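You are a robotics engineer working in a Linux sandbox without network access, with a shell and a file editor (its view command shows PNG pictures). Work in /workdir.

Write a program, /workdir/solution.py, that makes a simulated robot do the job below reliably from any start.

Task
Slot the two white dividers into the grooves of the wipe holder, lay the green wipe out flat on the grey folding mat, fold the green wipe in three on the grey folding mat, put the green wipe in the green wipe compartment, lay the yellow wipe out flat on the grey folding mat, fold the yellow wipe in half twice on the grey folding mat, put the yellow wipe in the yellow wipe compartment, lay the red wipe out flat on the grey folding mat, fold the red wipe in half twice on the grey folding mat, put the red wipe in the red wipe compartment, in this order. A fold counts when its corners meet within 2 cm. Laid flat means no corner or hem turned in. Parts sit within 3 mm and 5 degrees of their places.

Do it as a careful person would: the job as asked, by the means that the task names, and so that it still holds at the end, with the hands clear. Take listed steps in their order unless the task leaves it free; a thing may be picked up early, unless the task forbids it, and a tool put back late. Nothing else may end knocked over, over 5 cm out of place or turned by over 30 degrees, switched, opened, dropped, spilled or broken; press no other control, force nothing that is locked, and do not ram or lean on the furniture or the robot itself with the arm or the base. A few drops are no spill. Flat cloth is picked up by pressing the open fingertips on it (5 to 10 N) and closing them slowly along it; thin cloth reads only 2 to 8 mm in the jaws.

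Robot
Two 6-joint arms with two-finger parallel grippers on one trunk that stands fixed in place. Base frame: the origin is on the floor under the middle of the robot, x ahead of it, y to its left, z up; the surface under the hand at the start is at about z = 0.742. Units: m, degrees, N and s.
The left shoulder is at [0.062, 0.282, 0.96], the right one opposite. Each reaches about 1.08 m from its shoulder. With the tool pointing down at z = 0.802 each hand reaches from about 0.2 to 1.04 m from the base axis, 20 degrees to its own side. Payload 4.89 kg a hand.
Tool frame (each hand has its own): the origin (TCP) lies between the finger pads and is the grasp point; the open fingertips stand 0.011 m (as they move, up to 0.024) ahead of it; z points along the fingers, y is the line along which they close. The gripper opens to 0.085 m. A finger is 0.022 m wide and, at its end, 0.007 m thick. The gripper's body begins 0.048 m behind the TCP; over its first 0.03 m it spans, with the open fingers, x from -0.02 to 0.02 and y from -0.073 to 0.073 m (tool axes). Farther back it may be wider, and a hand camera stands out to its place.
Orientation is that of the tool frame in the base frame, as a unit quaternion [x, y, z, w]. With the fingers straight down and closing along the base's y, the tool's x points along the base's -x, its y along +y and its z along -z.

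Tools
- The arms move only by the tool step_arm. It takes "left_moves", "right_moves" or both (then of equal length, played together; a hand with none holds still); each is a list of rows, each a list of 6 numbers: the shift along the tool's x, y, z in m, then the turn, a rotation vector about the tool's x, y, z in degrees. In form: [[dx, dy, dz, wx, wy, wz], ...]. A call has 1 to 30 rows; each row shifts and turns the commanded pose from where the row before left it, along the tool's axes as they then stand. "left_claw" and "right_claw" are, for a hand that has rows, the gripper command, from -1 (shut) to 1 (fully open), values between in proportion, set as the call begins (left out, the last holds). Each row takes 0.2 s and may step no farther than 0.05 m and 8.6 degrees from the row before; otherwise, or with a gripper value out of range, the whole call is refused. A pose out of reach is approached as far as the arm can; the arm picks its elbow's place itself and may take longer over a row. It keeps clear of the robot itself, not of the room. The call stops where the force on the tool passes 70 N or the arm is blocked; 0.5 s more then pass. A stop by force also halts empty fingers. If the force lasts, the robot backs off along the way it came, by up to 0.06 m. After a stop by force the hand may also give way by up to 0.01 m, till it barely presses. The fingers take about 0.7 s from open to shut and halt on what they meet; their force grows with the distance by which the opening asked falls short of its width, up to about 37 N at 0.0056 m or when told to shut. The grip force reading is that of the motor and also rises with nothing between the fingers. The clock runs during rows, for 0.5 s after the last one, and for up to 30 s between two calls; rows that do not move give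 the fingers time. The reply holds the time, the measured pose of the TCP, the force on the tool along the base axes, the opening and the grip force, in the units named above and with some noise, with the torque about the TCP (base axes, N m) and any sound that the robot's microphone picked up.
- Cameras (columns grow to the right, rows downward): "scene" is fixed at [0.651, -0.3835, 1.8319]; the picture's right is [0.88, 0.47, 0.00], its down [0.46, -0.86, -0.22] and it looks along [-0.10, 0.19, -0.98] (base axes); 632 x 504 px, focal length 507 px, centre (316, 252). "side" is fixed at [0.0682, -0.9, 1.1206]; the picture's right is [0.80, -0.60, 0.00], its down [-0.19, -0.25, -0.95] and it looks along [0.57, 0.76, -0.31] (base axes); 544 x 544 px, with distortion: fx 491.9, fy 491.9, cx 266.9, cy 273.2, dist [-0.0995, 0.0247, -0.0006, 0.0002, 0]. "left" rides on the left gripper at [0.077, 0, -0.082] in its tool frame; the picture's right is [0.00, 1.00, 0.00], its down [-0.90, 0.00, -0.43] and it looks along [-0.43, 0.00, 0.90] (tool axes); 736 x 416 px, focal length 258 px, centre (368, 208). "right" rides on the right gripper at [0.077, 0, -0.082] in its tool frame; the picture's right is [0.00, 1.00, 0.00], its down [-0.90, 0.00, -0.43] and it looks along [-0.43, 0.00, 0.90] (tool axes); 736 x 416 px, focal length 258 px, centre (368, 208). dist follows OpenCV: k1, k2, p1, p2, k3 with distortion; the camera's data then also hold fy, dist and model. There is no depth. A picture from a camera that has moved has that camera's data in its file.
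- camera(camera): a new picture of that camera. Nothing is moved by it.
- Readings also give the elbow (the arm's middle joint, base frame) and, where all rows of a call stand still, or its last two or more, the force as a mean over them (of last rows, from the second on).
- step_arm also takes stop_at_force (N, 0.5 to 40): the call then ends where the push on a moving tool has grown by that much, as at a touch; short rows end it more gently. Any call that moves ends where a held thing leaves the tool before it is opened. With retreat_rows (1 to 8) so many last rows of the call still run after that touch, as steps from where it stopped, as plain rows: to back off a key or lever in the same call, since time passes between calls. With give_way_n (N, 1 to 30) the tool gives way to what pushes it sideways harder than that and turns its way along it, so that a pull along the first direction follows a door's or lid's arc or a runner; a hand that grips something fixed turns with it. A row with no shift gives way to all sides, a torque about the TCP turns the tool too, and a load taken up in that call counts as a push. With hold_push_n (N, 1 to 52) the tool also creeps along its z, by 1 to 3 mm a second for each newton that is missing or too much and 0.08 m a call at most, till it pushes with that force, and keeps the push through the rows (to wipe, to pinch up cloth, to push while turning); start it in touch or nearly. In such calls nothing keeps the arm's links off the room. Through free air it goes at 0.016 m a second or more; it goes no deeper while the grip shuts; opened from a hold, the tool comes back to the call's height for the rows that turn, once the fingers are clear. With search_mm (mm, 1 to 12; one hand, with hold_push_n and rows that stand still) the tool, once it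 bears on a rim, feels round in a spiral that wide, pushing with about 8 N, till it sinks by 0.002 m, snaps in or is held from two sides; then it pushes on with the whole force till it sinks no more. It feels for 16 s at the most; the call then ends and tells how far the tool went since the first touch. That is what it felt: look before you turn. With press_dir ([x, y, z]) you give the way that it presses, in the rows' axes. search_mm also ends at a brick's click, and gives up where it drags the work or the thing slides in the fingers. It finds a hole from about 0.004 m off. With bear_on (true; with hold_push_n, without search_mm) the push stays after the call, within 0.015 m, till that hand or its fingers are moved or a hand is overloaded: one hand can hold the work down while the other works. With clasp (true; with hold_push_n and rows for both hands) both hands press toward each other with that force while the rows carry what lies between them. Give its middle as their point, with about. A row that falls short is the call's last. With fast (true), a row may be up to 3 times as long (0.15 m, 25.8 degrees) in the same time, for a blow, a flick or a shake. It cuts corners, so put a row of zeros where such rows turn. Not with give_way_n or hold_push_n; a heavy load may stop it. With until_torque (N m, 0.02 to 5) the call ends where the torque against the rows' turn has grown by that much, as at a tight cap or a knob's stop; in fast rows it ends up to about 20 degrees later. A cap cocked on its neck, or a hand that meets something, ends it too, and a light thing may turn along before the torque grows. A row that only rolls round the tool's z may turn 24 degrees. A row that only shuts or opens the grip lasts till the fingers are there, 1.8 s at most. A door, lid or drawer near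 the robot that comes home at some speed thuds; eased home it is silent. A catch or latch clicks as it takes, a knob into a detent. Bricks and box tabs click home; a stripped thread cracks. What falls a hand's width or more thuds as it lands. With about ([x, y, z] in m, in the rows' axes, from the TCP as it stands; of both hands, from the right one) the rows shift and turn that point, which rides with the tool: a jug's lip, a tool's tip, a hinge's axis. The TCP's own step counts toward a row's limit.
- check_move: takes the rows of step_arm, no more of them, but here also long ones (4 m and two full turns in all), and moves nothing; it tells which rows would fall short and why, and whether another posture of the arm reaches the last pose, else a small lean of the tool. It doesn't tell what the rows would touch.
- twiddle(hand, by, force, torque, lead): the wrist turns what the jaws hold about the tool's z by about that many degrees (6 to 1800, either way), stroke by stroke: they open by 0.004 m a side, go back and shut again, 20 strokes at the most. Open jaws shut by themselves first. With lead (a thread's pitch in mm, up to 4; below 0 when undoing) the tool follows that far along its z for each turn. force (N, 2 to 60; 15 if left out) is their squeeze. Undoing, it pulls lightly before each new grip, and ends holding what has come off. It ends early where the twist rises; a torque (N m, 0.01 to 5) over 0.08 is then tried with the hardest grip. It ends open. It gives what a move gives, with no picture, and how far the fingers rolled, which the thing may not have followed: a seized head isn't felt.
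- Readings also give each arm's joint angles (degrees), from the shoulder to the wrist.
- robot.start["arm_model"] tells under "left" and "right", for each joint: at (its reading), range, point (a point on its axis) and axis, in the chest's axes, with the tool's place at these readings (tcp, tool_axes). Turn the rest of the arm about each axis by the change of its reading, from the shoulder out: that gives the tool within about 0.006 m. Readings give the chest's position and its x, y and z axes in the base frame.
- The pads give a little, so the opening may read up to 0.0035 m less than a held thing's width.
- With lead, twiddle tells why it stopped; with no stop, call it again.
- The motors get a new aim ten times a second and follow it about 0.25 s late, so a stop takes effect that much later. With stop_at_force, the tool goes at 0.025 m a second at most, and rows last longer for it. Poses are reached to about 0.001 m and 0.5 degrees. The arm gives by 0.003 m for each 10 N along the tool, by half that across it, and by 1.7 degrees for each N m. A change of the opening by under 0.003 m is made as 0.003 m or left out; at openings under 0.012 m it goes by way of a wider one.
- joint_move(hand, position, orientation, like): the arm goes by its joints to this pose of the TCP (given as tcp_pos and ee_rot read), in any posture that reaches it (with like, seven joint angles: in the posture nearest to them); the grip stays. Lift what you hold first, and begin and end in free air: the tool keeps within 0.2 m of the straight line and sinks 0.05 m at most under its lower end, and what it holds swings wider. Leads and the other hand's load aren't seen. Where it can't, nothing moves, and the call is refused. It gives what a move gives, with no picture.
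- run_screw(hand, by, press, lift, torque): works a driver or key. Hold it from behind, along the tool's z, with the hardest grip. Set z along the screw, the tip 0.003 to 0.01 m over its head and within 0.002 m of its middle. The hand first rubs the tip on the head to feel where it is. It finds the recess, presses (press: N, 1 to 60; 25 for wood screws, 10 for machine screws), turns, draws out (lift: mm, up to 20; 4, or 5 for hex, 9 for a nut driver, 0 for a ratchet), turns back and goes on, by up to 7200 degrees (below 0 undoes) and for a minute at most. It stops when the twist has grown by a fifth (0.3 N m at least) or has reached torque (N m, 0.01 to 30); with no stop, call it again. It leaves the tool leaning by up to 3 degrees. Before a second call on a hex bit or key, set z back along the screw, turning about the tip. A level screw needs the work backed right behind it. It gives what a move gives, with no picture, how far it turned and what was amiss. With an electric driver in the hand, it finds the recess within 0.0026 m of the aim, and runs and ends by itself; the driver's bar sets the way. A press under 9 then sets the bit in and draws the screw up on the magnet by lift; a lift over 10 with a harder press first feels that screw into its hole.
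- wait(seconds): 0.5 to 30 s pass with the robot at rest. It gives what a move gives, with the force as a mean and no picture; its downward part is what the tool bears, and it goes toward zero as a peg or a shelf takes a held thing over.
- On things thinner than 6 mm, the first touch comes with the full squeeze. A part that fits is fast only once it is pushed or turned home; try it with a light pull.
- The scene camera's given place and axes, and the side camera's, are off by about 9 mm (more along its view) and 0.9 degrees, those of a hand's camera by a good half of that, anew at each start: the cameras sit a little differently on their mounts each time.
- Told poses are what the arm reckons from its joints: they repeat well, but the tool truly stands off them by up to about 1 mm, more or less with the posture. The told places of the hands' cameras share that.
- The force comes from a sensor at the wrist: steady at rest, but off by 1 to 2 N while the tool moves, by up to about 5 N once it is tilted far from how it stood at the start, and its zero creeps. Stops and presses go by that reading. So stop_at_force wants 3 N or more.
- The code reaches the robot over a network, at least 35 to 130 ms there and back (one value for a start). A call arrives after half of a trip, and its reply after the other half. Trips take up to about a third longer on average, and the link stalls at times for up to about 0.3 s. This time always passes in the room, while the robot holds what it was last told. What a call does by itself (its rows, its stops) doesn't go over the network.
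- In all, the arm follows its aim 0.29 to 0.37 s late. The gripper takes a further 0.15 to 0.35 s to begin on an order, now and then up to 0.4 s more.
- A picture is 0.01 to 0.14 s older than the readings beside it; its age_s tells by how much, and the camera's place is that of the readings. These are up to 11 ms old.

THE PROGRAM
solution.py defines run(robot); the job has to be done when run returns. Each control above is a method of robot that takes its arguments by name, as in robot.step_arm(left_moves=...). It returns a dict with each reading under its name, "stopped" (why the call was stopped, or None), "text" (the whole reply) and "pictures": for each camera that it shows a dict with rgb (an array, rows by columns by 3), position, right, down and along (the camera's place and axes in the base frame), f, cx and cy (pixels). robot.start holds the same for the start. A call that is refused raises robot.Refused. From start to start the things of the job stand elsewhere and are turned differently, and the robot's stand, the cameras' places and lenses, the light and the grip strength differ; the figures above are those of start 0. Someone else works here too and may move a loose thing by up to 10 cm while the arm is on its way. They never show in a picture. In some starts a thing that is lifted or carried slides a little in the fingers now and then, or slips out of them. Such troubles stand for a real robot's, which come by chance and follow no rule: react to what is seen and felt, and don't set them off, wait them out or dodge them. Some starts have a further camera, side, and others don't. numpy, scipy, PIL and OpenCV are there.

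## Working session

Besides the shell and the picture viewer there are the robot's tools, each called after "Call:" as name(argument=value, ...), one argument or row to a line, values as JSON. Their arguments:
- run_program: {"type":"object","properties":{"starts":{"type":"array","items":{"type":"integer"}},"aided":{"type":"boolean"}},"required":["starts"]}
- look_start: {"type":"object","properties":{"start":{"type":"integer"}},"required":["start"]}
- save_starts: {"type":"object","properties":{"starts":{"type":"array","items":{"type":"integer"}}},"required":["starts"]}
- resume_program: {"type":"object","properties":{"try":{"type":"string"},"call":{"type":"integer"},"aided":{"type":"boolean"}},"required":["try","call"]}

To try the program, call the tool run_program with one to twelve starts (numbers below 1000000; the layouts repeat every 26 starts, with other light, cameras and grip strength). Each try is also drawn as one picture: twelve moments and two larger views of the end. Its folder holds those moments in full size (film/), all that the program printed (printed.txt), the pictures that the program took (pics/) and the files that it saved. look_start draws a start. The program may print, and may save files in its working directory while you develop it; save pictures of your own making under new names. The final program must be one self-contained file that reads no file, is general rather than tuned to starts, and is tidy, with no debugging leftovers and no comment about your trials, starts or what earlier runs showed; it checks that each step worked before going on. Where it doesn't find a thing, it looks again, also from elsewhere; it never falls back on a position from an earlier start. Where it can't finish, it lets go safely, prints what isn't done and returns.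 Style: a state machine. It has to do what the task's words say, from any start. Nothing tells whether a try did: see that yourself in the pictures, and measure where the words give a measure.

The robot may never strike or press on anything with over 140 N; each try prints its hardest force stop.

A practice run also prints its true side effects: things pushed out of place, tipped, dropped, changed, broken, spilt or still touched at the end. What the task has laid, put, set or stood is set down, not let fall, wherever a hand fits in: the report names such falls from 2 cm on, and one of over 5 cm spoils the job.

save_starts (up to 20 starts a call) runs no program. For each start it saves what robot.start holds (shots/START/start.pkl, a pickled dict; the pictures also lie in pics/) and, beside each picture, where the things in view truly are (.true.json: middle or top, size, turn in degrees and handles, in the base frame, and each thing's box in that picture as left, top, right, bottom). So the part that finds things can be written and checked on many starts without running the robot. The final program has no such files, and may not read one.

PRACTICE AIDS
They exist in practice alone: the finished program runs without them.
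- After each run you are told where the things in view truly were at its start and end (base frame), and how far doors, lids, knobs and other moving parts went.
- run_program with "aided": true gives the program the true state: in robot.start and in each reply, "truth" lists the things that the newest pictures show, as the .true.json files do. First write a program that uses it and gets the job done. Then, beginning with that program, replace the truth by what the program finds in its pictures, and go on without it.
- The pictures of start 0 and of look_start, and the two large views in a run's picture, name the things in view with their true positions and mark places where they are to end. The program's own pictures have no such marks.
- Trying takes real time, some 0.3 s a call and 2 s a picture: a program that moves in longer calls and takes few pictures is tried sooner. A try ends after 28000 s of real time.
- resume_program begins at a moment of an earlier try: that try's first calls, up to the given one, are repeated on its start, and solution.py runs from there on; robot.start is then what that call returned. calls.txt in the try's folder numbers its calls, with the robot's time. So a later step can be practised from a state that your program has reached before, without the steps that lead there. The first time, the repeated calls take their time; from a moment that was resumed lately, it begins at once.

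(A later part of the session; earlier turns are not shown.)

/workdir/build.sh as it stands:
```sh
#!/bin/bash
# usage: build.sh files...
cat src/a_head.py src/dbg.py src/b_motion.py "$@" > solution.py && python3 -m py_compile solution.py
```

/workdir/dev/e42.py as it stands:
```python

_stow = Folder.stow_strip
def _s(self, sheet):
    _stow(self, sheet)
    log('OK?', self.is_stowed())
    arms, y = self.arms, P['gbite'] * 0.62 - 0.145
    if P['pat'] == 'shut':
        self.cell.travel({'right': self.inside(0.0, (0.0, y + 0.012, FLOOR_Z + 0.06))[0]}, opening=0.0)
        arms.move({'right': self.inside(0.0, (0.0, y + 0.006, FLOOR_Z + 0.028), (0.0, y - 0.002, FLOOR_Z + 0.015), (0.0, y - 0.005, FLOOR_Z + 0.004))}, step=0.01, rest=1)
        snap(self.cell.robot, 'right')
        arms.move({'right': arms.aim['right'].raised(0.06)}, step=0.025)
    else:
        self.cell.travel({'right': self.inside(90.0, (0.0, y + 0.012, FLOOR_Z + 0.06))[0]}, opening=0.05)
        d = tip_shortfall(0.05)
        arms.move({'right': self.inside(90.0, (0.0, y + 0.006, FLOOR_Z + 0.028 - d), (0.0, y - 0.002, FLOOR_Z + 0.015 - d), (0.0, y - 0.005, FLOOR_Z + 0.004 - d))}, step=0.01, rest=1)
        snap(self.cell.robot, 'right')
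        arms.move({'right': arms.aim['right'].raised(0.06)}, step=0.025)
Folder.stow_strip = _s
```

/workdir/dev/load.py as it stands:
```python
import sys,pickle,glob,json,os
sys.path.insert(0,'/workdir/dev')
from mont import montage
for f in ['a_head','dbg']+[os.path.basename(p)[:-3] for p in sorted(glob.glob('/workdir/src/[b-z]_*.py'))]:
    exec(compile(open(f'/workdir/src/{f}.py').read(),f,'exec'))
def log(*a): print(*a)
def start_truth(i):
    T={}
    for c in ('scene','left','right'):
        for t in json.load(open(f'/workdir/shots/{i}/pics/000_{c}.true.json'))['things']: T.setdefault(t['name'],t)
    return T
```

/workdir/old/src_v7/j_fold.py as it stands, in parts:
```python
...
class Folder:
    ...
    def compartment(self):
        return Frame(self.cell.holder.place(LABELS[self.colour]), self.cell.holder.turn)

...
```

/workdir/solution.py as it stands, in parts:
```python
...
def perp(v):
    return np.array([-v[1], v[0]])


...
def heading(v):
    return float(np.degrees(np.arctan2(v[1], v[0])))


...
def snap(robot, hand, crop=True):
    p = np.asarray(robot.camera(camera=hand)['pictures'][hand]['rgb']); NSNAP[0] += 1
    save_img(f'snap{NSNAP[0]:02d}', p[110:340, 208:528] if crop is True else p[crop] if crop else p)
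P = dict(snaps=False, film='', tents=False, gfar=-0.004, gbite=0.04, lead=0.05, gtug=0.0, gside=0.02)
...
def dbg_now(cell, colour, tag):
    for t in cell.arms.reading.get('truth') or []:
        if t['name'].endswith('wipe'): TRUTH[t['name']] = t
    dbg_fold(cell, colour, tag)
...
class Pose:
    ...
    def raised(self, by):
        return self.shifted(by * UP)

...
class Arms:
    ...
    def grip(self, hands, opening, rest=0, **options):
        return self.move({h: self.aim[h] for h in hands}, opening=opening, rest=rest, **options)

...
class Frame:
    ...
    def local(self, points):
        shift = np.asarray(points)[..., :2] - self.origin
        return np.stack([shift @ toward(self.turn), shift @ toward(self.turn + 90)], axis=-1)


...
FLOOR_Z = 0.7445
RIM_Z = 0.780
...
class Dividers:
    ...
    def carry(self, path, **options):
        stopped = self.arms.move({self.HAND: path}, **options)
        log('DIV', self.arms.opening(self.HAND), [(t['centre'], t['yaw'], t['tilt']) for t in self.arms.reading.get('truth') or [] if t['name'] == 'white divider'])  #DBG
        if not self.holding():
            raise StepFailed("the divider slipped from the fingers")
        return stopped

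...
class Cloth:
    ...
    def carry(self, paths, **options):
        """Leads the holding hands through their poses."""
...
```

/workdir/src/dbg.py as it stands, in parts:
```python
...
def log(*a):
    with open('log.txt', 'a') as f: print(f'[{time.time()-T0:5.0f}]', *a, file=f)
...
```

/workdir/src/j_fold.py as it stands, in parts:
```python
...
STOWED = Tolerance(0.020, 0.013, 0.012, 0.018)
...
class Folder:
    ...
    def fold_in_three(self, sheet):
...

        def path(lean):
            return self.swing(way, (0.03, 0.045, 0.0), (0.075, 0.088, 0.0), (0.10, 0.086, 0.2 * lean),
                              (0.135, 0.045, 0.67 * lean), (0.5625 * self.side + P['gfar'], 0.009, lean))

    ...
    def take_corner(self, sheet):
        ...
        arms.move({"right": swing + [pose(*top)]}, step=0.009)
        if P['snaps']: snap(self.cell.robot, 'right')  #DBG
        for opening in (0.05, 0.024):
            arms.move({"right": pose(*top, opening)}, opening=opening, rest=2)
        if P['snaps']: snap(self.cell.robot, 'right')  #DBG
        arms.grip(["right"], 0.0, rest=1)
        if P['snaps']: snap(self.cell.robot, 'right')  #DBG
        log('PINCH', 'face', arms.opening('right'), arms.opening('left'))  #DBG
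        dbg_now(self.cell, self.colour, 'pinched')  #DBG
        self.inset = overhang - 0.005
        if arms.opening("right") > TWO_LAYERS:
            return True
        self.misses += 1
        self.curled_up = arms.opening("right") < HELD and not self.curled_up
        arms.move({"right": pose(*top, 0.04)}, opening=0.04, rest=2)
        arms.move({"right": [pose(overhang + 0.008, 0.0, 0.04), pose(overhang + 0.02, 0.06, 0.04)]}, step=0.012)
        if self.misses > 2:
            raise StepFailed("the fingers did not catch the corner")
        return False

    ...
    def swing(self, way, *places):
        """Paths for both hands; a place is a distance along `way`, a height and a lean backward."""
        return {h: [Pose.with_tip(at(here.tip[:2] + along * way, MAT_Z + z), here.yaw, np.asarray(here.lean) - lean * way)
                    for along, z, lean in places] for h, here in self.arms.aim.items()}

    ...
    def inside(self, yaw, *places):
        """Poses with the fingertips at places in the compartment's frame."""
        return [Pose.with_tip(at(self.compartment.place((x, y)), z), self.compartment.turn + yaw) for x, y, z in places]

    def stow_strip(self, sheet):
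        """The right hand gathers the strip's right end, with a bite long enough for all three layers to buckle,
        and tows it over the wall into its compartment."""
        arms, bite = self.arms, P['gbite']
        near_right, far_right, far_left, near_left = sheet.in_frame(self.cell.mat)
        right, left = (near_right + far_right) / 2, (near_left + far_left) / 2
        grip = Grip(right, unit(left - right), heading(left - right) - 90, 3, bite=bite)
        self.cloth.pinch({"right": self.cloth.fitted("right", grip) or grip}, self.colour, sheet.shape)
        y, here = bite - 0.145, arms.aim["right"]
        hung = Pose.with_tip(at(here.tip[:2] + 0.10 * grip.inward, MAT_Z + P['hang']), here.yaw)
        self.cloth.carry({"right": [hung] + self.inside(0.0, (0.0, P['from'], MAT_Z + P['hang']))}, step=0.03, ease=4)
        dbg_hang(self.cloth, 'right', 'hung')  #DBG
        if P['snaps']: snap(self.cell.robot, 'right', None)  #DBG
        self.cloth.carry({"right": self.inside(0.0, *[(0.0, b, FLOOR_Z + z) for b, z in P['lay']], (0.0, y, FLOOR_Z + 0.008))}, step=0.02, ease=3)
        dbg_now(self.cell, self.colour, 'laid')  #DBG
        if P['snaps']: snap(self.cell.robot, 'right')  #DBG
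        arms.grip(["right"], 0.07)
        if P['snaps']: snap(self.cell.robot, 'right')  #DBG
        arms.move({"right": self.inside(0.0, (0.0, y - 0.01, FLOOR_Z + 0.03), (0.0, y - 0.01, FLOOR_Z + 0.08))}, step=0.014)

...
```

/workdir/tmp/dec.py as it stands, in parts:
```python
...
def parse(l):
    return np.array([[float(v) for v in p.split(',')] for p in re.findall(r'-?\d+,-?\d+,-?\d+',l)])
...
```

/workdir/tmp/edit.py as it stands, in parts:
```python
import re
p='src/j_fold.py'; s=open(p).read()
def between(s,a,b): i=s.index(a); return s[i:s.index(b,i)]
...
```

View /workdir/tmp/v.png

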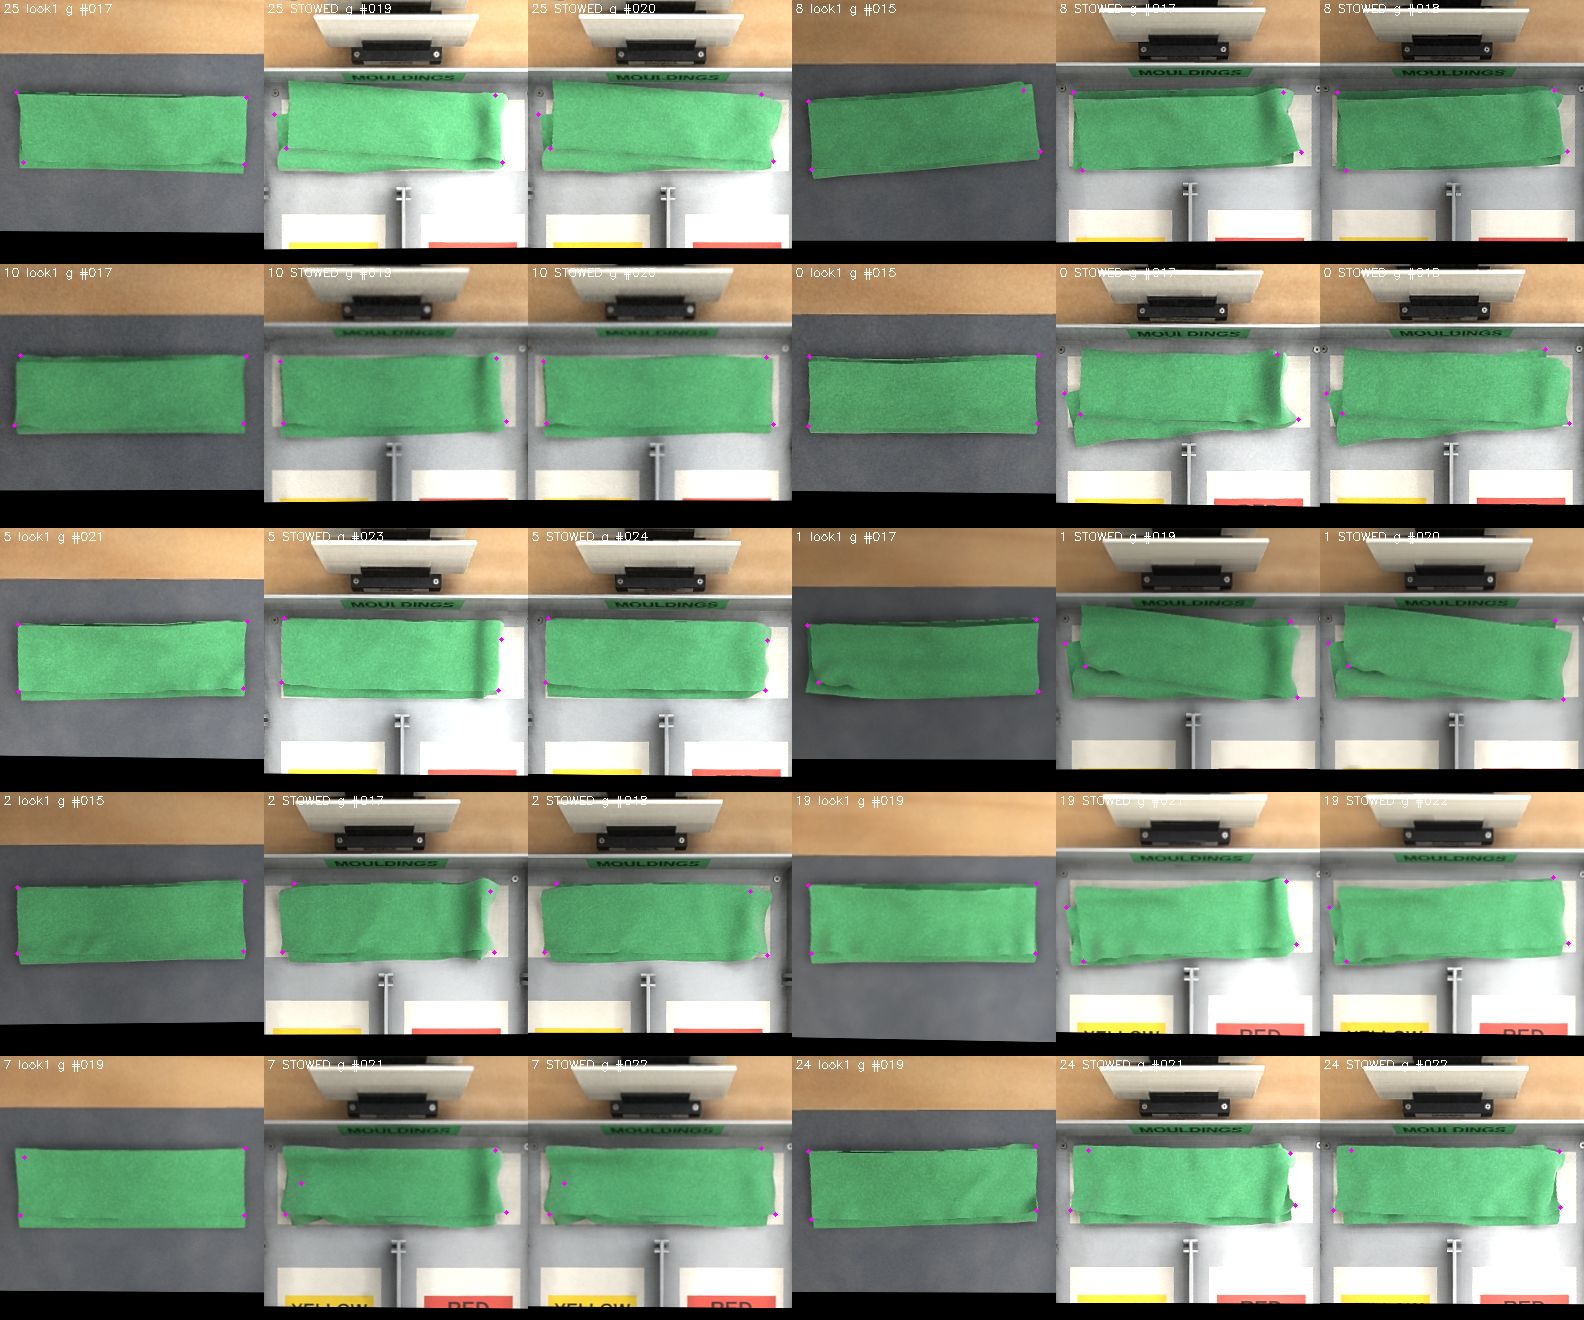

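```bash
cd /workdir; grep -h STAGE runs/129_start{25,8,10,0}/log.txt | grep -v "l o" | cut -c9- | tr '\n' '|' ; python3 - <<'E'
p='src/j_fold.py'; s=open(p).read()
a=s.index('        y, here = bite - 0.145, arms.aim["right"]'); b=s.index("        dbg_now(self.cell, self.colour, 'laid')  #DBG\n        if P['snaps']: snap(self.cell.robot, 'right')  #DBG\n        arms.grip([\"right\"], 0.07)")
s=s[:a]+'''        dbg_now(self.cell, self.colour, 'pinched')  #DBG
        aside = -0.4 * np.clip(self.compartment.local(left)[0], -0.05, 0.05)      # steering wide brings the tail into line
        y = bite - 0.142
        self.cloth.carry({"right": [arms.aim["right"].raised(0.06)]}, step=0.025, ease=2)
        dbg_now(self.cell, self.colour, 'pinched up')  #DBG
        self.cloth.carry({"right": self.inside(0.0, (aside, 0.21, RIM_Z + 0.045), (0.5 * aside, y + 0.10, RIM_Z + 0.04),
                                               (0.0, y + 0.045, RIM_Z + 0.005), (0.0, y, FLOOR_Z + 0.008))}, step=0.025, ease=2)
'''+s[b:]
s=s.replace("heading(left - right) - 90, 3, bite=bite)","heading(left - right) - 90, 3, bite=bite, tug=P['gtug'])")
s=s.replace('''        def path(lean):
            return self.swing(way, (0.03''','''        def path(lean):
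            return self.swing(way + P['gshift'] * perp(way), (0.03''')
open(p,'w').write(s)
E
cat > dev/plan.py <<'E'
V = [dict(gtug=0.008, gshift=0.0), dict(gtug=0.0, gshift=0.04)]
PLAN = {k: (['green'], dict(until=170, lenient=True, snaps=False, gfar=0.003, gbite=0.055, pat='open', **V[i % 2])) for i, k in enumerate((25, 20, 8, 2, 10, 19, 0, 23, 5, 7, 1, 24))}
E
./build.sh src/[c-k]_*.py dev/plan.py dev/one.py dev/e42.py; python3 -c "import ast;ast.parse(open('solution.py').read())"
```

```text
STAGE r o62 F17 T-0.47|STAGE r o55 F16 T-0.74|STAGE r o47 F17 T-0.74|STAGE r o38 F15 T-0.70|STAGE r o30 F14 T-0.49|STAGE r o23 F14 T-0.49|STAGE r o15 F12 T-0.33|STAGE r o62 F18 T-0.44|STAGE r o54 F15 T-0.65|STAGE r o47 F16 T-0.69|STAGE r o38 F14 T-0.46|STAGE r o30 F15 T-0.40|STAGE r o22 F10 T-0.10|STAGE r o13 F18 T-0.33|STAGE r o62 F18 T-0.30|STAGE r o55 F15 T-0.58|STAGE r o44 F11 T-0.14|STAGE r o37 F15 T-0.22|STAGE r o29 F15 T-0.42|STAGE r o21 F15 T-0.35|STAGE r o18 F12 T0.08|STAGE r o62 F17 T-0.57|STAGE r o55 F15 T-0.76|STAGE r o44 F17 T-0.59|STAGE r o36 F15 T-0.70|STAGE r o27 F14 T-0.44|STAGE r o20 F15 T-0.35|STAGE r o12 F13 T-0.49|
```

Call:
run_program(
  starts=[25,20,8,2,10,19,0,23,5,7,1,24],
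  aided=true,
)

```text
start 25: the program ran to its end; ended at 203 s after 124 calls; force stops 0; side effects: none; picture: runs/130_start25/film.png
truly, at the start (base frame, m): white divider middle [0.801, -0.415, 0.78], turned -90.0 degrees; white divider middle [0.845, -0.415, 0.78], turned -90.0 degrees; green wipe middle [0.884, -0.012, 0.754], its own corners [[0.921, 0.024, 0.741], [0.871, 0.094, 0.754], [0.845, -0.086, 0.741], [0.919, -0.132, 0.743]], 34% lying open; grey folding mat top [0.588, -0.055, 0.741], turned -90.0 degrees; green wipe compartment top [0.694, -0.423, 0.744], turned -90.0 degrees; yellow wipe middle [0.515, 0.273, 0.758], its own corners [[0.486, 0.245, 0.741], [0.527, 0.172, 0.756], [0.548, 0.354, 0.741], [0.473, 0.37, 0.742]], 26% lying open; yellow wipe compartment top [0.532, -0.337, 0.744], turned -90.0 degrees; red wipe middle [0.769, 0.358, 0.755], its own corners [[0.744, 0.371, 0.741], [0.663, 0.355, 0.746], [0.847, 0.315, 0.741], [0.867, 0.367, 0.741]], 34% lying open; red wipe compartment top [0.532, -0.509, 0.744], turned -90.0 degrees
truly, at the end (base frame, m): white divider middle [0.801, -0.415, 0.78], turned -90.0 degrees; white divider middle [0.845, -0.415, 0.78], turned -90.0 degrees; green wipe middle [0.69, -0.415, 0.747], its own corners [[0.65, -0.285, 0.758], [0.664, -0.558, 0.746], [0.742, -0.537, 0.745], [0.72, -0.27, 0.756]], 36% lying open; grey folding mat top [0.588, -0.055, 0.741], turned -90.0 degrees; green wipe compartment top [0.694, -0.423, 0.744], turned -90.0 degrees; yellow wipe middle [0.515, 0.273, 0.758], its own corners [[0.486, 0.245, 0.741], [0.527, 0.172, 0.756], [0.548, 0.354, 0.741], [0.473, 0.37, 0.742]], 26% lying open; yellow wipe compartment top [0.532, -0.337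, 0.744], turned -90.0 degrees; red wipe middle [0.769, 0.358, 0.755], its own corners [[0.744, 0.371, 0.741], [0.663, 0.355, 0.746], [0.847, 0.315, 0.741], [0.867, 0.367, 0.741]], 34% lying open; red wipe compartment top [0.532, -0.509, 0.744], turned -90.0 degrees
Done.

start 20: the program ran to its end; ended at 236 s after 146 calls; force stops 0; side effects: none; picture: runs/130_start20/film.png
truly, at the start (base frame, m): white divider middle [0.851, -0.415, 0.78], turned -90.0 degrees; white divider middle [0.895, -0.415, 0.78], turned -90.0 degrees; green wipe middle [0.915, -0.017, 0.754], its own corners [[0.944, 0.027, 0.741], [0.885, 0.09, 0.754], [0.862, -0.102, 0.741], [0.984, -0.143, 0.746]], 39% lying open; grey folding mat top [0.638, -0.055, 0.741], turned -90.0 degrees; green wipe compartment top [0.744, -0.423, 0.744], turned -90.0 degrees; yellow wipe middle [0.544, 0.304, 0.754], its own corners [[0.526, 0.243, 0.741], [0.607, 0.211, 0.768], [0.585, 0.398, 0.741], [0.439, 0.376, 0.738]], 38% lying open; yellow wipe compartment top [0.582, -0.337, 0.744], turned -90.0 degrees; red wipe middle [0.85, 0.342, 0.756], its own corners [[0.798, 0.355, 0.741], [0.774, 0.264, 0.761], [0.947, 0.309, 0.741], [0.916, 0.466, 0.744]], 38% lying open; red wipe compartment top [0.582, -0.509, 0.744], turned -90.0 degrees
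truly, at the end (base frame, m): white divider middle [0.851, -0.415, 0.78], turned -90.0 degrees; white divider middle [0.895, -0.415, 0.78], turned -90.0 degrees; green wipe middle [0.745, -0.412, 0.747], its own corners [[0.709, -0.276, 0.752], [0.711, -0.55, 0.749], [0.787, -0.546, 0.745], [0.788, -0.274, 0.752]], 36% lying open; grey folding mat top [0.638, -0.055, 0.741], turned -90.0 degrees; green wipe compartment top [0.744, -0.423, 0.744], turned -90.0 degrees; yellow wipe middle [0.544, 0.304, 0.754], its own corners [[0.526, 0.243, 0.741], [0.607, 0.211, 0.768], [0.585, 0.398, 0.741], [0.439, 0.376, 0.738]], 38% lying open; yellow wipe compartment top [0.582, -0.337, 0.744], turned -90.0 degrees; red wipe middle [0.85, 0.342, 0.756], its own corners [[0.798, 0.355, 0.741], [0.774, 0.264, 0.761], [0.947, 0.309, 0.741], [0.916, 0.466, 0.744]], 38% lying open; red wipe compartment top [0.582, -0.509, 0.744], turned -90.0 degrees
Done.

start 8: the program ran to its end; ended at 165 s after 104 calls; force stops 0; side effects: none; picture: runs/130_start8/film.png
truly, at the start (base frame, m): white divider middle [0.701, -0.315, 0.78], turned -90.0 degrees; white divider middle [0.745, -0.315, 0.78], turned -90.0 degrees; green wipe middle [0.755, 0.122, 0.756], its own corners [[0.782, 0.16, 0.741], [0.712, 0.221, 0.763], [0.699, 0.025, 0.741], [0.831, 0.019, 0.745]], 33% lying open; grey folding mat top [0.488, 0.045, 0.741], turned -90.0 degrees; green wipe compartment top [0.594, -0.323, 0.744], turned -90.0 degrees; yellow wipe middle [0.431, 0.362, 0.756], its own corners [[0.416, 0.325, 0.741], [0.477, 0.258, 0.759], [0.478, 0.458, 0.741], [0.368, 0.451, 0.741]], 34% lying open; yellow wipe compartment top [0.432, -0.237, 0.744], turned -90.0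 degrees; red wipe middle [0.689, 0.459, 0.755], its own corners [[0.654, 0.463, 0.741], [0.623, 0.381, 0.756], [0.783, 0.444, 0.741], [0.747, 0.572, 0.742]], 36% lying open; red wipe compartment top [0.432, -0.409, 0.744], turned -90.0 degrees
truly, at the end (base frame, m): white divider middle [0.701, -0.315, 0.78], turned -90.0 degrees; white divider middle [0.745, -0.315, 0.78], turned -90.0 degrees; green wipe middle [0.596, -0.323, 0.748], its own corners [[0.65, -0.188, 0.748], [0.635, -0.459, 0.747], [0.552, -0.457, 0.757], [0.574, -0.19, 0.76]], 36% lying open; grey folding mat top [0.488, 0.045, 0.741], turned -90.0 degrees; green wipe compartment top [0.594, -0.323, 0.744], turned -90.0 degrees; yellow wipe middle [0.431, 0.362, 0.756], its own corners [[0.416, 0.325, 0.741], [0.477, 0.258, 0.759], [0.478, 0.458, 0.741], [0.368, 0.451, 0.741]], 34% lying open; yellow wipe compartment top [0.432, -0.237, 0.744], turned -90.0 degrees; red wipe middle [0.689, 0.459, 0.755], its own corners [[0.654, 0.463, 0.741], [0.623, 0.381, 0.756], [0.783, 0.444, 0.741], [0.747, 0.572, 0.742]], 36% lying open; red wipe compartment top [0.432, -0.409, 0.744], turned -90.0 degrees
Done.

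start 2: the program ran to its end; ended at 149 s after 88 calls; force stops 0; side effects: none; picture: runs/130_start2/film.png
truly, at the start (base frame, m): white divider middle [0.751, -0.465, 0.78], turned -90.0 degrees; white divider middle [0.795, -0.465, 0.78], turned -90.0 degrees; green wipe middle [0.819, -0.05, 0.757], its own corners [[0.842, -0.022, 0.741], [0.789, 0.05, 0.756], [0.741, -0.131, 0.741], [0.886, -0.163, 0.742]], 36% lying open; grey folding mat top [0.538, -0.105, 0.741], turned -90.0 degrees; green wipe compartment top [0.644, -0.473, 0.744], turned -90.0 degrees; yellow wipe middle [0.497, 0.294, 0.757], its own corners [[0.483, 0.26, 0.741], [0.556, 0.209, 0.759], [0.536, 0.397, 0.741], [0.422, 0.389, 0.744]], 30% lying open; yellow wipe compartment top [0.482, -0.387, 0.744], turned -90.0 degrees; red wipe middle [0.749, 0.25, 0.756], its own corners [[0.721, 0.272, 0.741], [0.647, 0.233, 0.752], [0.825, 0.172, 0.741], [0.873, 0.306, 0.744]], 35% lying open; red wipe compartment top [0.482, -0.559, 0.744], turned -90.0 degrees
truly, at the end (base frame, m): white divider middle [0.751, -0.465, 0.78], turned -90.0 degrees; white divider middle [0.795, -0.465, 0.78], turned -90.0 degrees; green wipe middle [0.648, -0.455, 0.747], its own corners [[0.69, -0.588, 0.745], [0.696, -0.315, 0.754], [0.62, -0.324, 0.757], [0.601, -0.595, 0.75]], 36% lying open; grey folding mat top [0.538, -0.105, 0.741], turned -90.0 degrees; green wipe compartment top [0.644, -0.473, 0.744], turned -90.0 degrees; yellow wipe middle [0.497, 0.294, 0.757], its own corners [[0.483, 0.26, 0.741], [0.556, 0.209, 0.759], [0.536, 0.397, 0.741], [0.422, 0.389, 0.744]], 30% lying open; yellow wipe compartment top [0.482, -0.387, 0.744], turned -90.0 degrees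; red wipe middle [0.749, 0.25, 0.756], its own corners [[0.721, 0.272, 0.741], [0.647, 0.233, 0.752], [0.825, 0.172, 0.741], [0.873, 0.306, 0.744]], 35% lying open; red wipe compartment top [0.482, -0.559, 0.744], turned -90.0 degrees
Done.

start 10: the program ran to its end; ended at 185 s after 114 calls; force stops 0; side effects: none; picture: runs/130_start10/film.png
truly, at the start (base frame, m): white divider middle [0.701, -0.315, 0.78], turned -90.0 degrees; white divider middle [0.745, -0.315, 0.78], turned -90.0 degrees; green wipe middle [0.745, 0.155, 0.755], its own corners [[0.745, 0.205, 0.741], [0.684, 0.24, 0.758], [0.688, 0.06, 0.741], [0.82, 0.063, 0.743]], 31% lying open; grey folding mat top [0.488, 0.045, 0.741], turned -90.0 degrees; green wipe compartment top [0.594, -0.323, 0.744], turned -90.0 degrees; yellow wipe middle [0.446, 0.356, 0.756], its own corners [[0.436, 0.321, 0.741], [0.494, 0.266, 0.748], [0.474, 0.457, 0.741], [0.403, 0.438, 0.741]], 33% lying open; yellow wipe compartment top [0.432, -0.237, 0.744], turned -90.0 degrees; red wipe middle [0.67, 0.39, 0.755], its own corners [[0.632, 0.413, 0.741], [0.57, 0.343, 0.756], [0.76, 0.35, 0.741], [0.769, 0.466, 0.742]], 33% lying open; red wipe compartment top [0.432, -0.409, 0.744], turned -90.0 degrees
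truly, at the end (base frame, m): white divider middle [0.701, -0.315, 0.78], turned -90.0 degrees; white divider middle [0.745, -0.315, 0.78], turned -90.0 degrees; green wipe middle [0.473, 0.065, 0.743], its own corners [[0.344, 0.213, 0.742], [0.327, -0.061, 0.746], [0.604, -0.08, 0.742], [0.614, 0.195, 0.755]], 100% lying open; grey folding mat top [0.488, 0.045, 0.741], turned -90.0 degrees; green wipe compartment top [0.594, -0.323, 0.744], turned -90.0 degrees; yellow wipe middle [0.446, 0.356, 0.756], its own corners [[0.436, 0.321, 0.741], [0.494, 0.266, 0.748], [0.474, 0.457, 0.741], [0.403, 0.438, 0.741]], 33% lying open; yellow wipe compartment top [0.432, -0.237, 0.744], turned -90.0 degrees; red wipe middle [0.67, 0.39, 0.755], its own corners [[0.632, 0.413, 0.741], [0.57, 0.343, 0.756], [0.76, 0.35, 0.741], [0.769, 0.466, 0.742]], 33% lying open; red wipe compartment top [0.432, -0.409, 0.744], turned -90.0 degrees
Not done: the green wipe

start 19: the program ran to its end; ended at 183 s after 111 calls; force stops 0; side effects: none; picture: runs/130_start19/film.png
truly, at the start (base frame, m): white divider middle [0.851, -0.465, 0.78], turned -90.0 degrees; white divider middle [0.895, -0.465, 0.78], turned -90.0 degrees; green wipe middle [0.969, -0.031, 0.754], its own corners [[0.974, 0.008, 0.741], [0.905, 0.052, 0.756], [0.936, -0.126, 0.741], [1.061, -0.133, 0.742]], 34% lying open; grey folding mat top [0.638, -0.105, 0.741], turned -90.0 degrees; green wipe compartment top [0.744, -0.473, 0.744], turned -90.0 degrees; yellow wipe middle [0.587, 0.192, 0.756], its own corners [[0.573, 0.159, 0.741], [0.631, 0.101, 0.753], [0.638, 0.287, 0.741], [0.495, 0.291, 0.743]], 34% lying open; yellow wipe compartment top [0.582, -0.387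, 0.744], turned -90.0 degrees; red wipe middle [0.883, 0.249, 0.755], its own corners [[0.842, 0.275, 0.741], [0.783, 0.221, 0.748], [0.967, 0.188, 0.741], [0.972, 0.299, 0.741]], 37% lying open; red wipe compartment top [0.582, -0.559, 0.744], turned -90.0 degrees
truly, at the end (base frame, m): white divider middle [0.851, -0.465, 0.78], turned -90.0 degrees; white divider middle [0.895, -0.465, 0.78], turned -90.0 degrees; green wipe middle [0.743, -0.473, 0.748], its own corners [[0.781, -0.584, 0.745], [0.79, -0.337, 0.758], [0.686, -0.34, 0.745], [0.71, -0.61, 0.747]], 36% lying open; grey folding mat top [0.638, -0.105, 0.741], turned -90.0 degrees; green wipe compartment top [0.744, -0.473, 0.744], turned -90.0 degrees; yellow wipe middle [0.587, 0.192, 0.756], its own corners [[0.573, 0.159, 0.741], [0.631, 0.101, 0.753], [0.638, 0.287, 0.741], [0.495, 0.291, 0.743]], 34% lying open; yellow wipe compartment top [0.582, -0.387, 0.744], turned -90.0 degrees; red wipe middle [0.883, 0.249, 0.755], its own corners [[0.842, 0.275, 0.741], [0.783, 0.221, 0.748], [0.967, 0.188, 0.741], [0.972, 0.299, 0.741]], 37% lying open; red wipe compartment top [0.582, -0.559, 0.744], turned -90.0 degrees
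Done.

start 0: the program ran to its end; ended at 200 s after 124 calls; force stops 0; side effects: none; picture: runs/130_start0/film.png
truly, at the start (base frame, m): white divider middle [0.751, -0.365, 0.78], turned -90.0 degrees; white divider middle [0.795, -0.365, 0.78], turned -90.0 degrees; green wipe middle [0.797, 0.071, 0.754], its own corners [[0.825, 0.111, 0.741], [0.758, 0.168, 0.753], [0.774, -0.025, 0.741], [0.88, 0.017, 0.743]], 29% lying open; grey folding mat top [0.538, -0.005, 0.741], turned -90.0 degrees; green wipe compartment top [0.644, -0.373, 0.744], turned -90.0 degrees; yellow wipe middle [0.503, 0.321, 0.756], its own corners [[0.481, 0.269, 0.741], [0.549, 0.222, 0.754], [0.501, 0.393, 0.744], [0.45, 0.409, 0.741]], 35% lying open; yellow wipe compartment top [0.482, -0.287, 0.744], turned -90.0 degrees; red wipe middle [0.726, 0.407, 0.757], its own corners [[0.687, 0.435, 0.741], [0.633, 0.367, 0.76], [0.809, 0.396, 0.741], [0.765, 0.482, 0.743]], 26% lying open; red wipe compartment top [0.482, -0.459, 0.744], turned -90.0 degrees
truly, at the end (base frame, m): white divider middle [0.751, -0.365, 0.78], turned -90.0 degrees; white divider middle [0.795, -0.365, 0.78], turned -90.0 degrees; green wipe middle [0.644, -0.377, 0.749], its own corners [[0.689, -0.464, 0.745], [0.61, -0.509, 0.761], [0.611, -0.241, 0.759], [0.697, -0.242, 0.755]], 35% lying open; grey folding mat top [0.538, -0.005, 0.741], turned -90.0 degrees; green wipe compartment top [0.644, -0.373, 0.744], turned -90.0 degrees; yellow wipe middle [0.503, 0.321, 0.756], its own corners [[0.481, 0.269, 0.741], [0.549, 0.222, 0.754], [0.501, 0.393, 0.744], [0.45, 0.409, 0.741]], 35% lying open; yellow wipe compartment top [0.482, -0.287, 0.744], turned -90.0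 degrees; red wipe middle [0.726, 0.407, 0.757], its own corners [[0.687, 0.435, 0.741], [0.633, 0.367, 0.76], [0.809, 0.396, 0.741], [0.765, 0.482, 0.743]], 26% lying open; red wipe compartment top [0.482, -0.459, 0.744], turned -90.0 degrees
the green wipe does not lie well in its compartment
Not done: the green wipe

start 23: the program ran to its end; ended at 177 s after 107 calls; force stops 0; side effects: none; picture: runs/130_start23/film.png
truly, at the start (base frame, m): white divider middle [0.751, -0.465, 0.78], turned -90.0 degrees; white divider middle [0.795, -0.465, 0.78], turned -90.0 degrees; green wipe middle [0.848, 0.019, 0.757], its own corners [[0.874, 0.054, 0.741], [0.816, 0.109, 0.757], [0.859, -0.016, 0.741], [0.899, -0.078, 0.743]], 25% lying open; grey folding mat top [0.538, -0.105, 0.741], turned -90.0 degrees; green wipe compartment top [0.644, -0.473, 0.744], turned -90.0 degrees; yellow wipe middle [0.479, 0.278, 0.757], its own corners [[0.471, 0.247, 0.741], [0.559, 0.216, 0.751], [0.514, 0.382, 0.741], [0.384, 0.355, 0.741]], 33% lying open; yellow wipe compartment top [0.482, -0.387, 0.744], turned -90.0 degrees; red wipe middle [0.72, 0.24, 0.755], its own corners [[0.682, 0.263, 0.741], [0.62, 0.193, 0.756], [0.81, 0.2, 0.741], [0.819, 0.316, 0.742]], 33% lying open; red wipe compartment top [0.482, -0.559, 0.744], turned -90.0 degrees
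truly, at the end (base frame, m): white divider middle [0.751, -0.465, 0.78], turned -90.0 degrees; white divider middle [0.795, -0.465, 0.78], turned -90.0 degrees; green wipe middle [0.64, -0.461, 0.748], its own corners [[0.683, -0.317, 0.747], [0.686, -0.593, 0.746], [0.604, -0.599, 0.755], [0.605, -0.33, 0.76]], 36% lying open; grey folding mat top [0.538, -0.105, 0.741], turned -90.0 degrees; green wipe compartment top [0.644, -0.473, 0.744], turned -90.0 degrees; yellow wipe middle [0.479, 0.278, 0.757], its own corners [[0.471, 0.247, 0.741], [0.559, 0.216, 0.751], [0.514, 0.382, 0.741], [0.384, 0.355, 0.741]], 33% lying open; yellow wipe compartment top [0.482, -0.387, 0.744], turned -90.0 degrees; red wipe middle [0.72, 0.24, 0.755], its own corners [[0.682, 0.263, 0.741], [0.62, 0.193, 0.756], [0.81, 0.2, 0.741], [0.819, 0.316, 0.742]], 33% lying open; red wipe compartment top [0.482, -0.559, 0.744], turned -90.0 degrees
Done.

start 5: the program ran to its end; ended at 196 s after 121 calls; force stops 0; side effects: none; picture: runs/130_start5/film.png
truly, at the start (base frame, m): white divider middle [0.801, -0.365, 0.78], turned -90.0 degrees; white divider middle [0.845, -0.365, 0.78], turned -90.0 degrees; green wipe middle [0.883, 0.09, 0.757], its own corners [[0.896, 0.126, 0.741], [0.83, 0.182, 0.761], [0.881, -0.026, 0.75], [0.893, 0.008, 0.741]], 28% lying open; grey folding mat top [0.588, -0.005, 0.741], turned -90.0 degrees; green wipe compartment top [0.694, -0.373, 0.744], turned -90.0 degrees; yellow wipe middle [0.545, 0.321, 0.755], its own corners [[0.543, 0.292, 0.741], [0.601, 0.228, 0.755], [0.515, 0.383, 0.743], [0.524, 0.403, 0.741]], 26% lying open; yellow wipe compartment top [0.532, -0.287, 0.744], turned -90.0 degrees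; red wipe middle [0.814, 0.385, 0.754], its own corners [[0.773, 0.41, 0.741], [0.715, 0.346, 0.751], [0.909, 0.335, 0.741], [0.929, 0.454, 0.743]], 33% lying open; red wipe compartment top [0.532, -0.459, 0.744], turned -90.0 degrees
truly, at the end (base frame, m): white divider middle [0.801, -0.365, 0.78], turned -90.0 degrees; white divider middle [0.845, -0.365, 0.78], turned -90.0 degrees; green wipe middle [0.701, -0.364, 0.748], its own corners [[0.75, -0.22, 0.749], [0.674, -0.234, 0.757], [0.663, -0.507, 0.752], [0.736, -0.495, 0.745]], 36% lying open; grey folding mat top [0.588, -0.005, 0.741], turned -90.0 degrees; green wipe compartment top [0.694, -0.373, 0.744], turned -90.0 degrees; yellow wipe middle [0.545, 0.321, 0.755], its own corners [[0.543, 0.292, 0.741], [0.601, 0.228, 0.755], [0.515, 0.383, 0.743], [0.524, 0.403, 0.741]], 26% lying open; yellow wipe compartment top [0.532, -0.287, 0.744], turned -90.0 degrees; red wipe middle [0.814, 0.385, 0.754], its own corners [[0.773, 0.41, 0.741], [0.715, 0.346, 0.751], [0.909, 0.335, 0.741], [0.929, 0.454, 0.743]], 33% lying open; red wipe compartment top [0.532, -0.459, 0.744], turned -90.0 degrees
the green wipe does not lie well in its compartment
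Not done: the green wipe

start 7: the program ran to its end; ended at 181 s after 98 calls; force stops 0; side effects: none; picture: runs/130_start7/film.png
truly, at the start (base frame, m): white divider middle [0.851, -0.415, 0.78], turned -90.0 degrees; white divider middle [0.895, -0.415, 0.78], turned -90.0 degrees; green wipe middle [0.907, 0.023, 0.755], its own corners [[0.93, 0.065, 0.741], [0.858, 0.117, 0.767], [0.851, -0.068, 0.741], [0.956, -0.08, 0.743]], 30% lying open; grey folding mat top [0.638, -0.055, 0.741], turned -90.0 degrees; green wipe compartment top [0.744, -0.423, 0.744], turned -90.0 degrees; yellow wipe middle [0.571, 0.302, 0.757], its own corners [[0.551, 0.259, 0.741], [0.622, 0.212, 0.751], [0.58, 0.39, 0.742], [0.523, 0.387, 0.741]], 32% lying open; yellow wipe compartment top [0.582, -0.337, 0.744], turned -90.0 degrees; red wipe middle [0.816, 0.343, 0.756], its own corners [[0.774, 0.365, 0.741], [0.72, 0.298, 0.755], [0.907, 0.298, 0.741], [0.914, 0.45, 0.743]], 37% lying open; red wipe compartment top [0.582, -0.509, 0.744], turned -90.0 degrees
truly, at the end (base frame, m): white divider middle [0.851, -0.415, 0.78], turned -90.0 degrees; white divider middle [0.895, -0.415, 0.78], turned -90.0 degrees; green wipe middle [0.635, -0.037, 0.743], its own corners [[0.51, 0.109, 0.753], [0.494, -0.168, 0.742], [0.767, -0.173, 0.742], [0.778, 0.086, 0.75]], 97% lying open; grey folding mat top [0.638, -0.055, 0.741], turned -90.0 degrees; green wipe compartment top [0.744, -0.423, 0.744], turned -90.0 degrees; yellow wipe middle [0.571, 0.302, 0.757], its own corners [[0.551, 0.259, 0.741], [0.622, 0.212, 0.751], [0.58, 0.39, 0.742], [0.523, 0.387, 0.741]], 32% lying open; yellow wipe compartment top [0.582, -0.337, 0.744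], turned -90.0 degrees; red wipe middle [0.816, 0.343, 0.756], its own corners [[0.774, 0.365, 0.741], [0.72, 0.298, 0.755], [0.907, 0.298, 0.741], [0.914, 0.45, 0.743]], 37% lying open; red wipe compartment top [0.582, -0.509, 0.744], turned -90.0 degrees
Not done: the green wipe

start 1: the program ran to its end; ended at 178 s after 108 calls; force stops 0; side effects: none; picture: runs/130_start1/film.png
truly, at the start (base frame, m): white divider middle [0.751, -0.365, 0.78], turned -90.0 degrees; white divider middle [0.795, -0.365, 0.78], turned -90.0 degrees; green wipe middle [0.838, 0.109, 0.756], its own corners [[0.867, 0.136, 0.741], [0.816, 0.205, 0.761], [0.777, 0.029, 0.741], [0.871, 0.015, 0.743]], 26% lying open; grey folding mat top [0.538, -0.005, 0.741], turned -90.0 degrees; green wipe compartment top [0.644, -0.373, 0.744], turned -90.0 degrees; yellow wipe middle [0.483, 0.298, 0.756], its own corners [[0.459, 0.273, 0.741], [0.521, 0.205, 0.758], [0.55, 0.387, 0.741], [0.451, 0.408, 0.742]], 30% lying open; yellow wipe compartment top [0.482, -0.287, 0.744], turned -90.0 degrees; red wipe middle [0.72, 0.34, 0.755], its own corners [[0.682, 0.363, 0.741], [0.62, 0.293, 0.756], [0.81, 0.3, 0.741], [0.819, 0.416, 0.742]], 33% lying open; red wipe compartment top [0.482, -0.459, 0.744], turned -90.0 degrees
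truly, at the end (base frame, m): white divider middle [0.751, -0.365, 0.78], turned -90.0 degrees; white divider middle [0.795, -0.365, 0.78], turned -90.0 degrees; green wipe middle [0.647, -0.361, 0.748], its own corners [[0.603, -0.496, 0.749], [0.677, -0.489, 0.747], [0.691, -0.217, 0.749], [0.617, -0.231, 0.76]], 35% lying open; grey folding mat top [0.538, -0.005, 0.741], turned -90.0 degrees; green wipe compartment top [0.644, -0.373, 0.744], turned -90.0 degrees; yellow wipe middle [0.483, 0.298, 0.756], its own corners [[0.458, 0.273, 0.741], [0.522, 0.206, 0.758], [0.55, 0.387, 0.741], [0.451, 0.408, 0.742]], 30% lying open; yellow wipe compartment top [0.482, -0.287, 0.744], turned -90.0 degrees; red wipe middle [0.72, 0.34, 0.755], its own corners [[0.682, 0.363, 0.741], [0.62, 0.293, 0.756], [0.81, 0.3, 0.741], [0.819, 0.416, 0.742]], 33% lying open; red wipe compartment top [0.482, -0.459, 0.744], turned -90.0 degrees
Done.

start 24: the program ran to its end; ended at 188 s after 108 calls; force stops 0; side effects: none; picture: runs/130_start24/film.png
truly, at the start (base frame, m): white divider middle [0.801, -0.465, 0.78], turned -90.0 degrees; white divider middle [0.845, -0.465, 0.78], turned -90.0 degrees; green wipe middle [0.909, 0.005, 0.755], its own corners [[0.916, 0.046, 0.741], [0.874, 0.11, 0.754], [0.9, -0.082, 0.745], [0.988, -0.037, 0.743]], 29% lying open; grey folding mat top [0.588, -0.105, 0.741], turned -90.0 degrees; green wipe compartment top [0.694, -0.473, 0.744], turned -90.0 degrees; yellow wipe middle [0.526, 0.265, 0.755], its own corners [[0.499, 0.227, 0.741], [0.56, 0.16, 0.755], [0.589, 0.354, 0.741], [0.443, 0.379, 0.743]], 38% lying open; yellow wipe compartment top [0.532, -0.387, 0.744], turned -90.0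 degrees; red wipe middle [0.77, 0.24, 0.755], its own corners [[0.732, 0.263, 0.741], [0.67, 0.193, 0.756], [0.86, 0.2, 0.741], [0.869, 0.316, 0.742]], 33% lying open; red wipe compartment top [0.532, -0.559, 0.744], turned -90.0 degrees
truly, at the end (base frame, m): white divider middle [0.801, -0.465, 0.78], turned -90.0 degrees; white divider middle [0.845, -0.465, 0.78], turned -90.0 degrees; green wipe middle [0.693, -0.468, 0.748], its own corners [[0.634, -0.349, 0.756], [0.741, -0.326, 0.757], [0.734, -0.588, 0.745], [0.66, -0.585, 0.746]], 37% lying open; grey folding mat top [0.588, -0.105, 0.741], turned -90.0 degrees; green wipe compartment top [0.694, -0.473, 0.744], turned -90.0 degrees; yellow wipe middle [0.526, 0.265, 0.755], its own corners [[0.499, 0.227, 0.741], [0.56, 0.16, 0.755], [0.589, 0.354, 0.741], [0.443, 0.379, 0.743]], 38% lying open; yellow wipe compartment top [0.532, -0.387, 0.744], turned -90.0 degrees; red wipe middle [0.77, 0.24, 0.755], its own corners [[0.732, 0.263, 0.741], [0.67, 0.193, 0.756], [0.86, 0.2, 0.741], [0.869, 0.316, 0.742]], 33% lying open; red wipe compartment top [0.532, -0.559, 0.744], turned -90.0 degrees
Done.
```

```bash
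cd /workdir; cat > dev/gs.py <<'E'
"""green strips: per TRUE line, (x gap, y lead of bottom over top) at tail and head, in the strip's own axes"""
import sys,re,numpy as np
run=sys.argv[1]
for k in sys.argv[2:]:
    out=[]
    for l in open(f'runs/{run}_start{k}/log.txt'):
        m=re.search(r'TRUE (look1|pinched up|pinched|STOWED) g \S+ (.*)',l)
        if m:
            c=np.array([[float(v) for v in p.split(',')] for p in m.group(2).split()[:4]])
            c=c[np.argsort(-c[:,1])]; t,h=c[:2],c[2:]
            ax=t.mean(0)[:2]-h.mean(0)[:2]; ax/=np.linalg.norm(ax); px=np.array([ax[1],-ax[0]])
            s=''
            for e in (t,h):
                e=e[np.argsort(e[:,:2]@px)]; d=e[1,:2]-e[0,:2]; s+=' %3.0f,%+3.0f z%2.0f'%(d@px,d@ax,e[0,2])
            out.append(m.group(1)[-2:]+':'+s)
        m=re.search(r"PINCH \[\('r', 3, \S+ (\S+)\)",l)
        if m: out.append('o%.1f'%(1000*float(m.group(1))))
        m=re.search(r'(VERDICT \w+|FAILED .*)',l)
        if m: out.append(m.group(1).replace('VERDICT ','')[:24])
    print(k,' | '.join(out))
E
python3 dev/gs.py 130 25 8 10 0 5 1 20 2 19 23 7 24; python3 dev/gs.py 128 25 10 5 8 0;  N=3 python3 dev/pick.py 130 '(look1|STOWED) g' 0.165 6 0.8 25 8 10 0 5 1 20 2 19 23 7 24
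```

```text
25 k1:  78, -1 z11  82, -4 z 6 | True | o7.6 | ed:  78, -1 z11  73, +5 z24 | up:  77, +1 z12  73, +7 z82 | ED:  71,+10 z17  79,+11 z16 | True | ED:  71,+10 z17  79,+16 z 5 | True
8 k1:  77, +6 z16  78, +2 z18 | True | o6.0 | ed:  77, +7 z16  64,+19 z 6 | up:  76, +8 z16  60,+16 z65 | ED:  76, +7 z19  73, +8 z19 | False | ED:  76, +7 z19  83, +4 z16 | True
10 
0 k1:  87, -1 z15  75,-15 z23 | False | o6.0 | ed:  88, -0 z15  58, +2 z17 | up:  87, -1 z15  65, +6 z76 | ED:  86, +2 z18  70,+19 z29 | False | ED:  86, +1 z18  78,+46 z20 | False
5 k1:  82, +3 z 6  81, -2 z12 | True | o8.8 | ed:  82, +6 z 6  62, -7 z13 | up:  86,+13 z 9  67, -6 z68 | ED:  75,+17 z16  74,+13 z12 | False | ED:  75,+17 z16  72,+15 z11 | False
1 k1:  83, +2 z16  82, +3 z 7 | True | o6.8 | ed:  83, +4 z16  71,-11 z17 | up:  80, +8 z15  79, -6 z74 | ED:  73,+17 z18  82, -0 z11 | True | ED:  73,+18 z19  74,+11 z 8 | True
20 k1:  84, -8 z12  79, -6 z13 | True | o5.9 | ed:  84, -4 z11  59, -1 z13 | up:  83, -3 z11  61, +1 z71 | ED:  79, +2 z11  74, +7 z10 | True | ED:  79, +2 z11  76, +4 z 8 | True
2 k1:  79, -5 z11  84, -9 z13 | False | o8.7 | ed:  79, -3 z12  76, +4 z11 | up:  79, +1 z14  73, +9 z67 | ED:  76,+12 z16  88,+13 z10 | False | ED:  76,+12 z16  89,+11 z 9 | False
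19 k1:  88, -4 z 7  81, -5 z11 | True | o6.8 | ed:  89, +5 z 7  63, -7 z10 | up:  91, +3 z 9  65, -7 z68 | ED: 104, +0 z 4  64, +2 z13 | False | ED: 104, -0 z 4  72,+24 z 6 | False
23 k1:  85, +3 z19  85, +1 z10 | True | o6.8 | ed:  85, +4 z19  69,-10 z13 | up:  84, +5 z18  76,-10 z72 | ED:  79,+12 z19  82, +0 z16 | True | ED:  78,+13 z19  82, +6 z14 | False
7 
24 k1:  89, -1 z17  81, -5 z 6 | True | o4.0 | ed:  90,+12 z20  68,-12 z12 | up:  95,+12 z 9  76, -9 z71 | ED: 108,+17 z15  76, -3 z 4 | False | ED: 108,+19 z15  74, -6 z 5 | False
25 k1:  91, +6 z21  84, +1 z13 | True | o7.6 | up:  92,+12 z22  68, -7 z64 | ED: 109,+14 z13  70, +1 z 4 | False | ED: 109,+14 z13  67, -3 z 4 | False
10 k1:  74,+13 z 7  84, +2 z 3 | False | o8.7 | up:  72,+22 z11  68, -1 z60 | ED:  75,+24 z12  75,+11 z 4 | False | ED:  75,+23 z12  78,+24 z 4 | False
5 k1:  89, -3 z 7  89, -4 z13 | True | o6.3 | up:  88, -4 z 7  69, +4 z80 | ED:  85, -2 z 9  89, -2 z15 | True | ED:  86, -2 z 9  91, -1 z12 | True
8 k1:  87, +1 z 8  77, -3 z 7 | True | o6.4 | up:  84, +4 z 5  75, -7 z70 | ED:  78, +9 z12  78, +5 z13 | True | ED:  78,+10 z12  74, +7 z 7 | True
0 FAILED the pinch did not | k1:  90, +0 z 6  89, -5 z 6 | True | o5.7 | up:  90, +6 z 4  71, -7 z73 | ED:  76,+14 z12  78, +3 z18 | False | ED:  75,+14 z12  74, +7 z12 | True
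```

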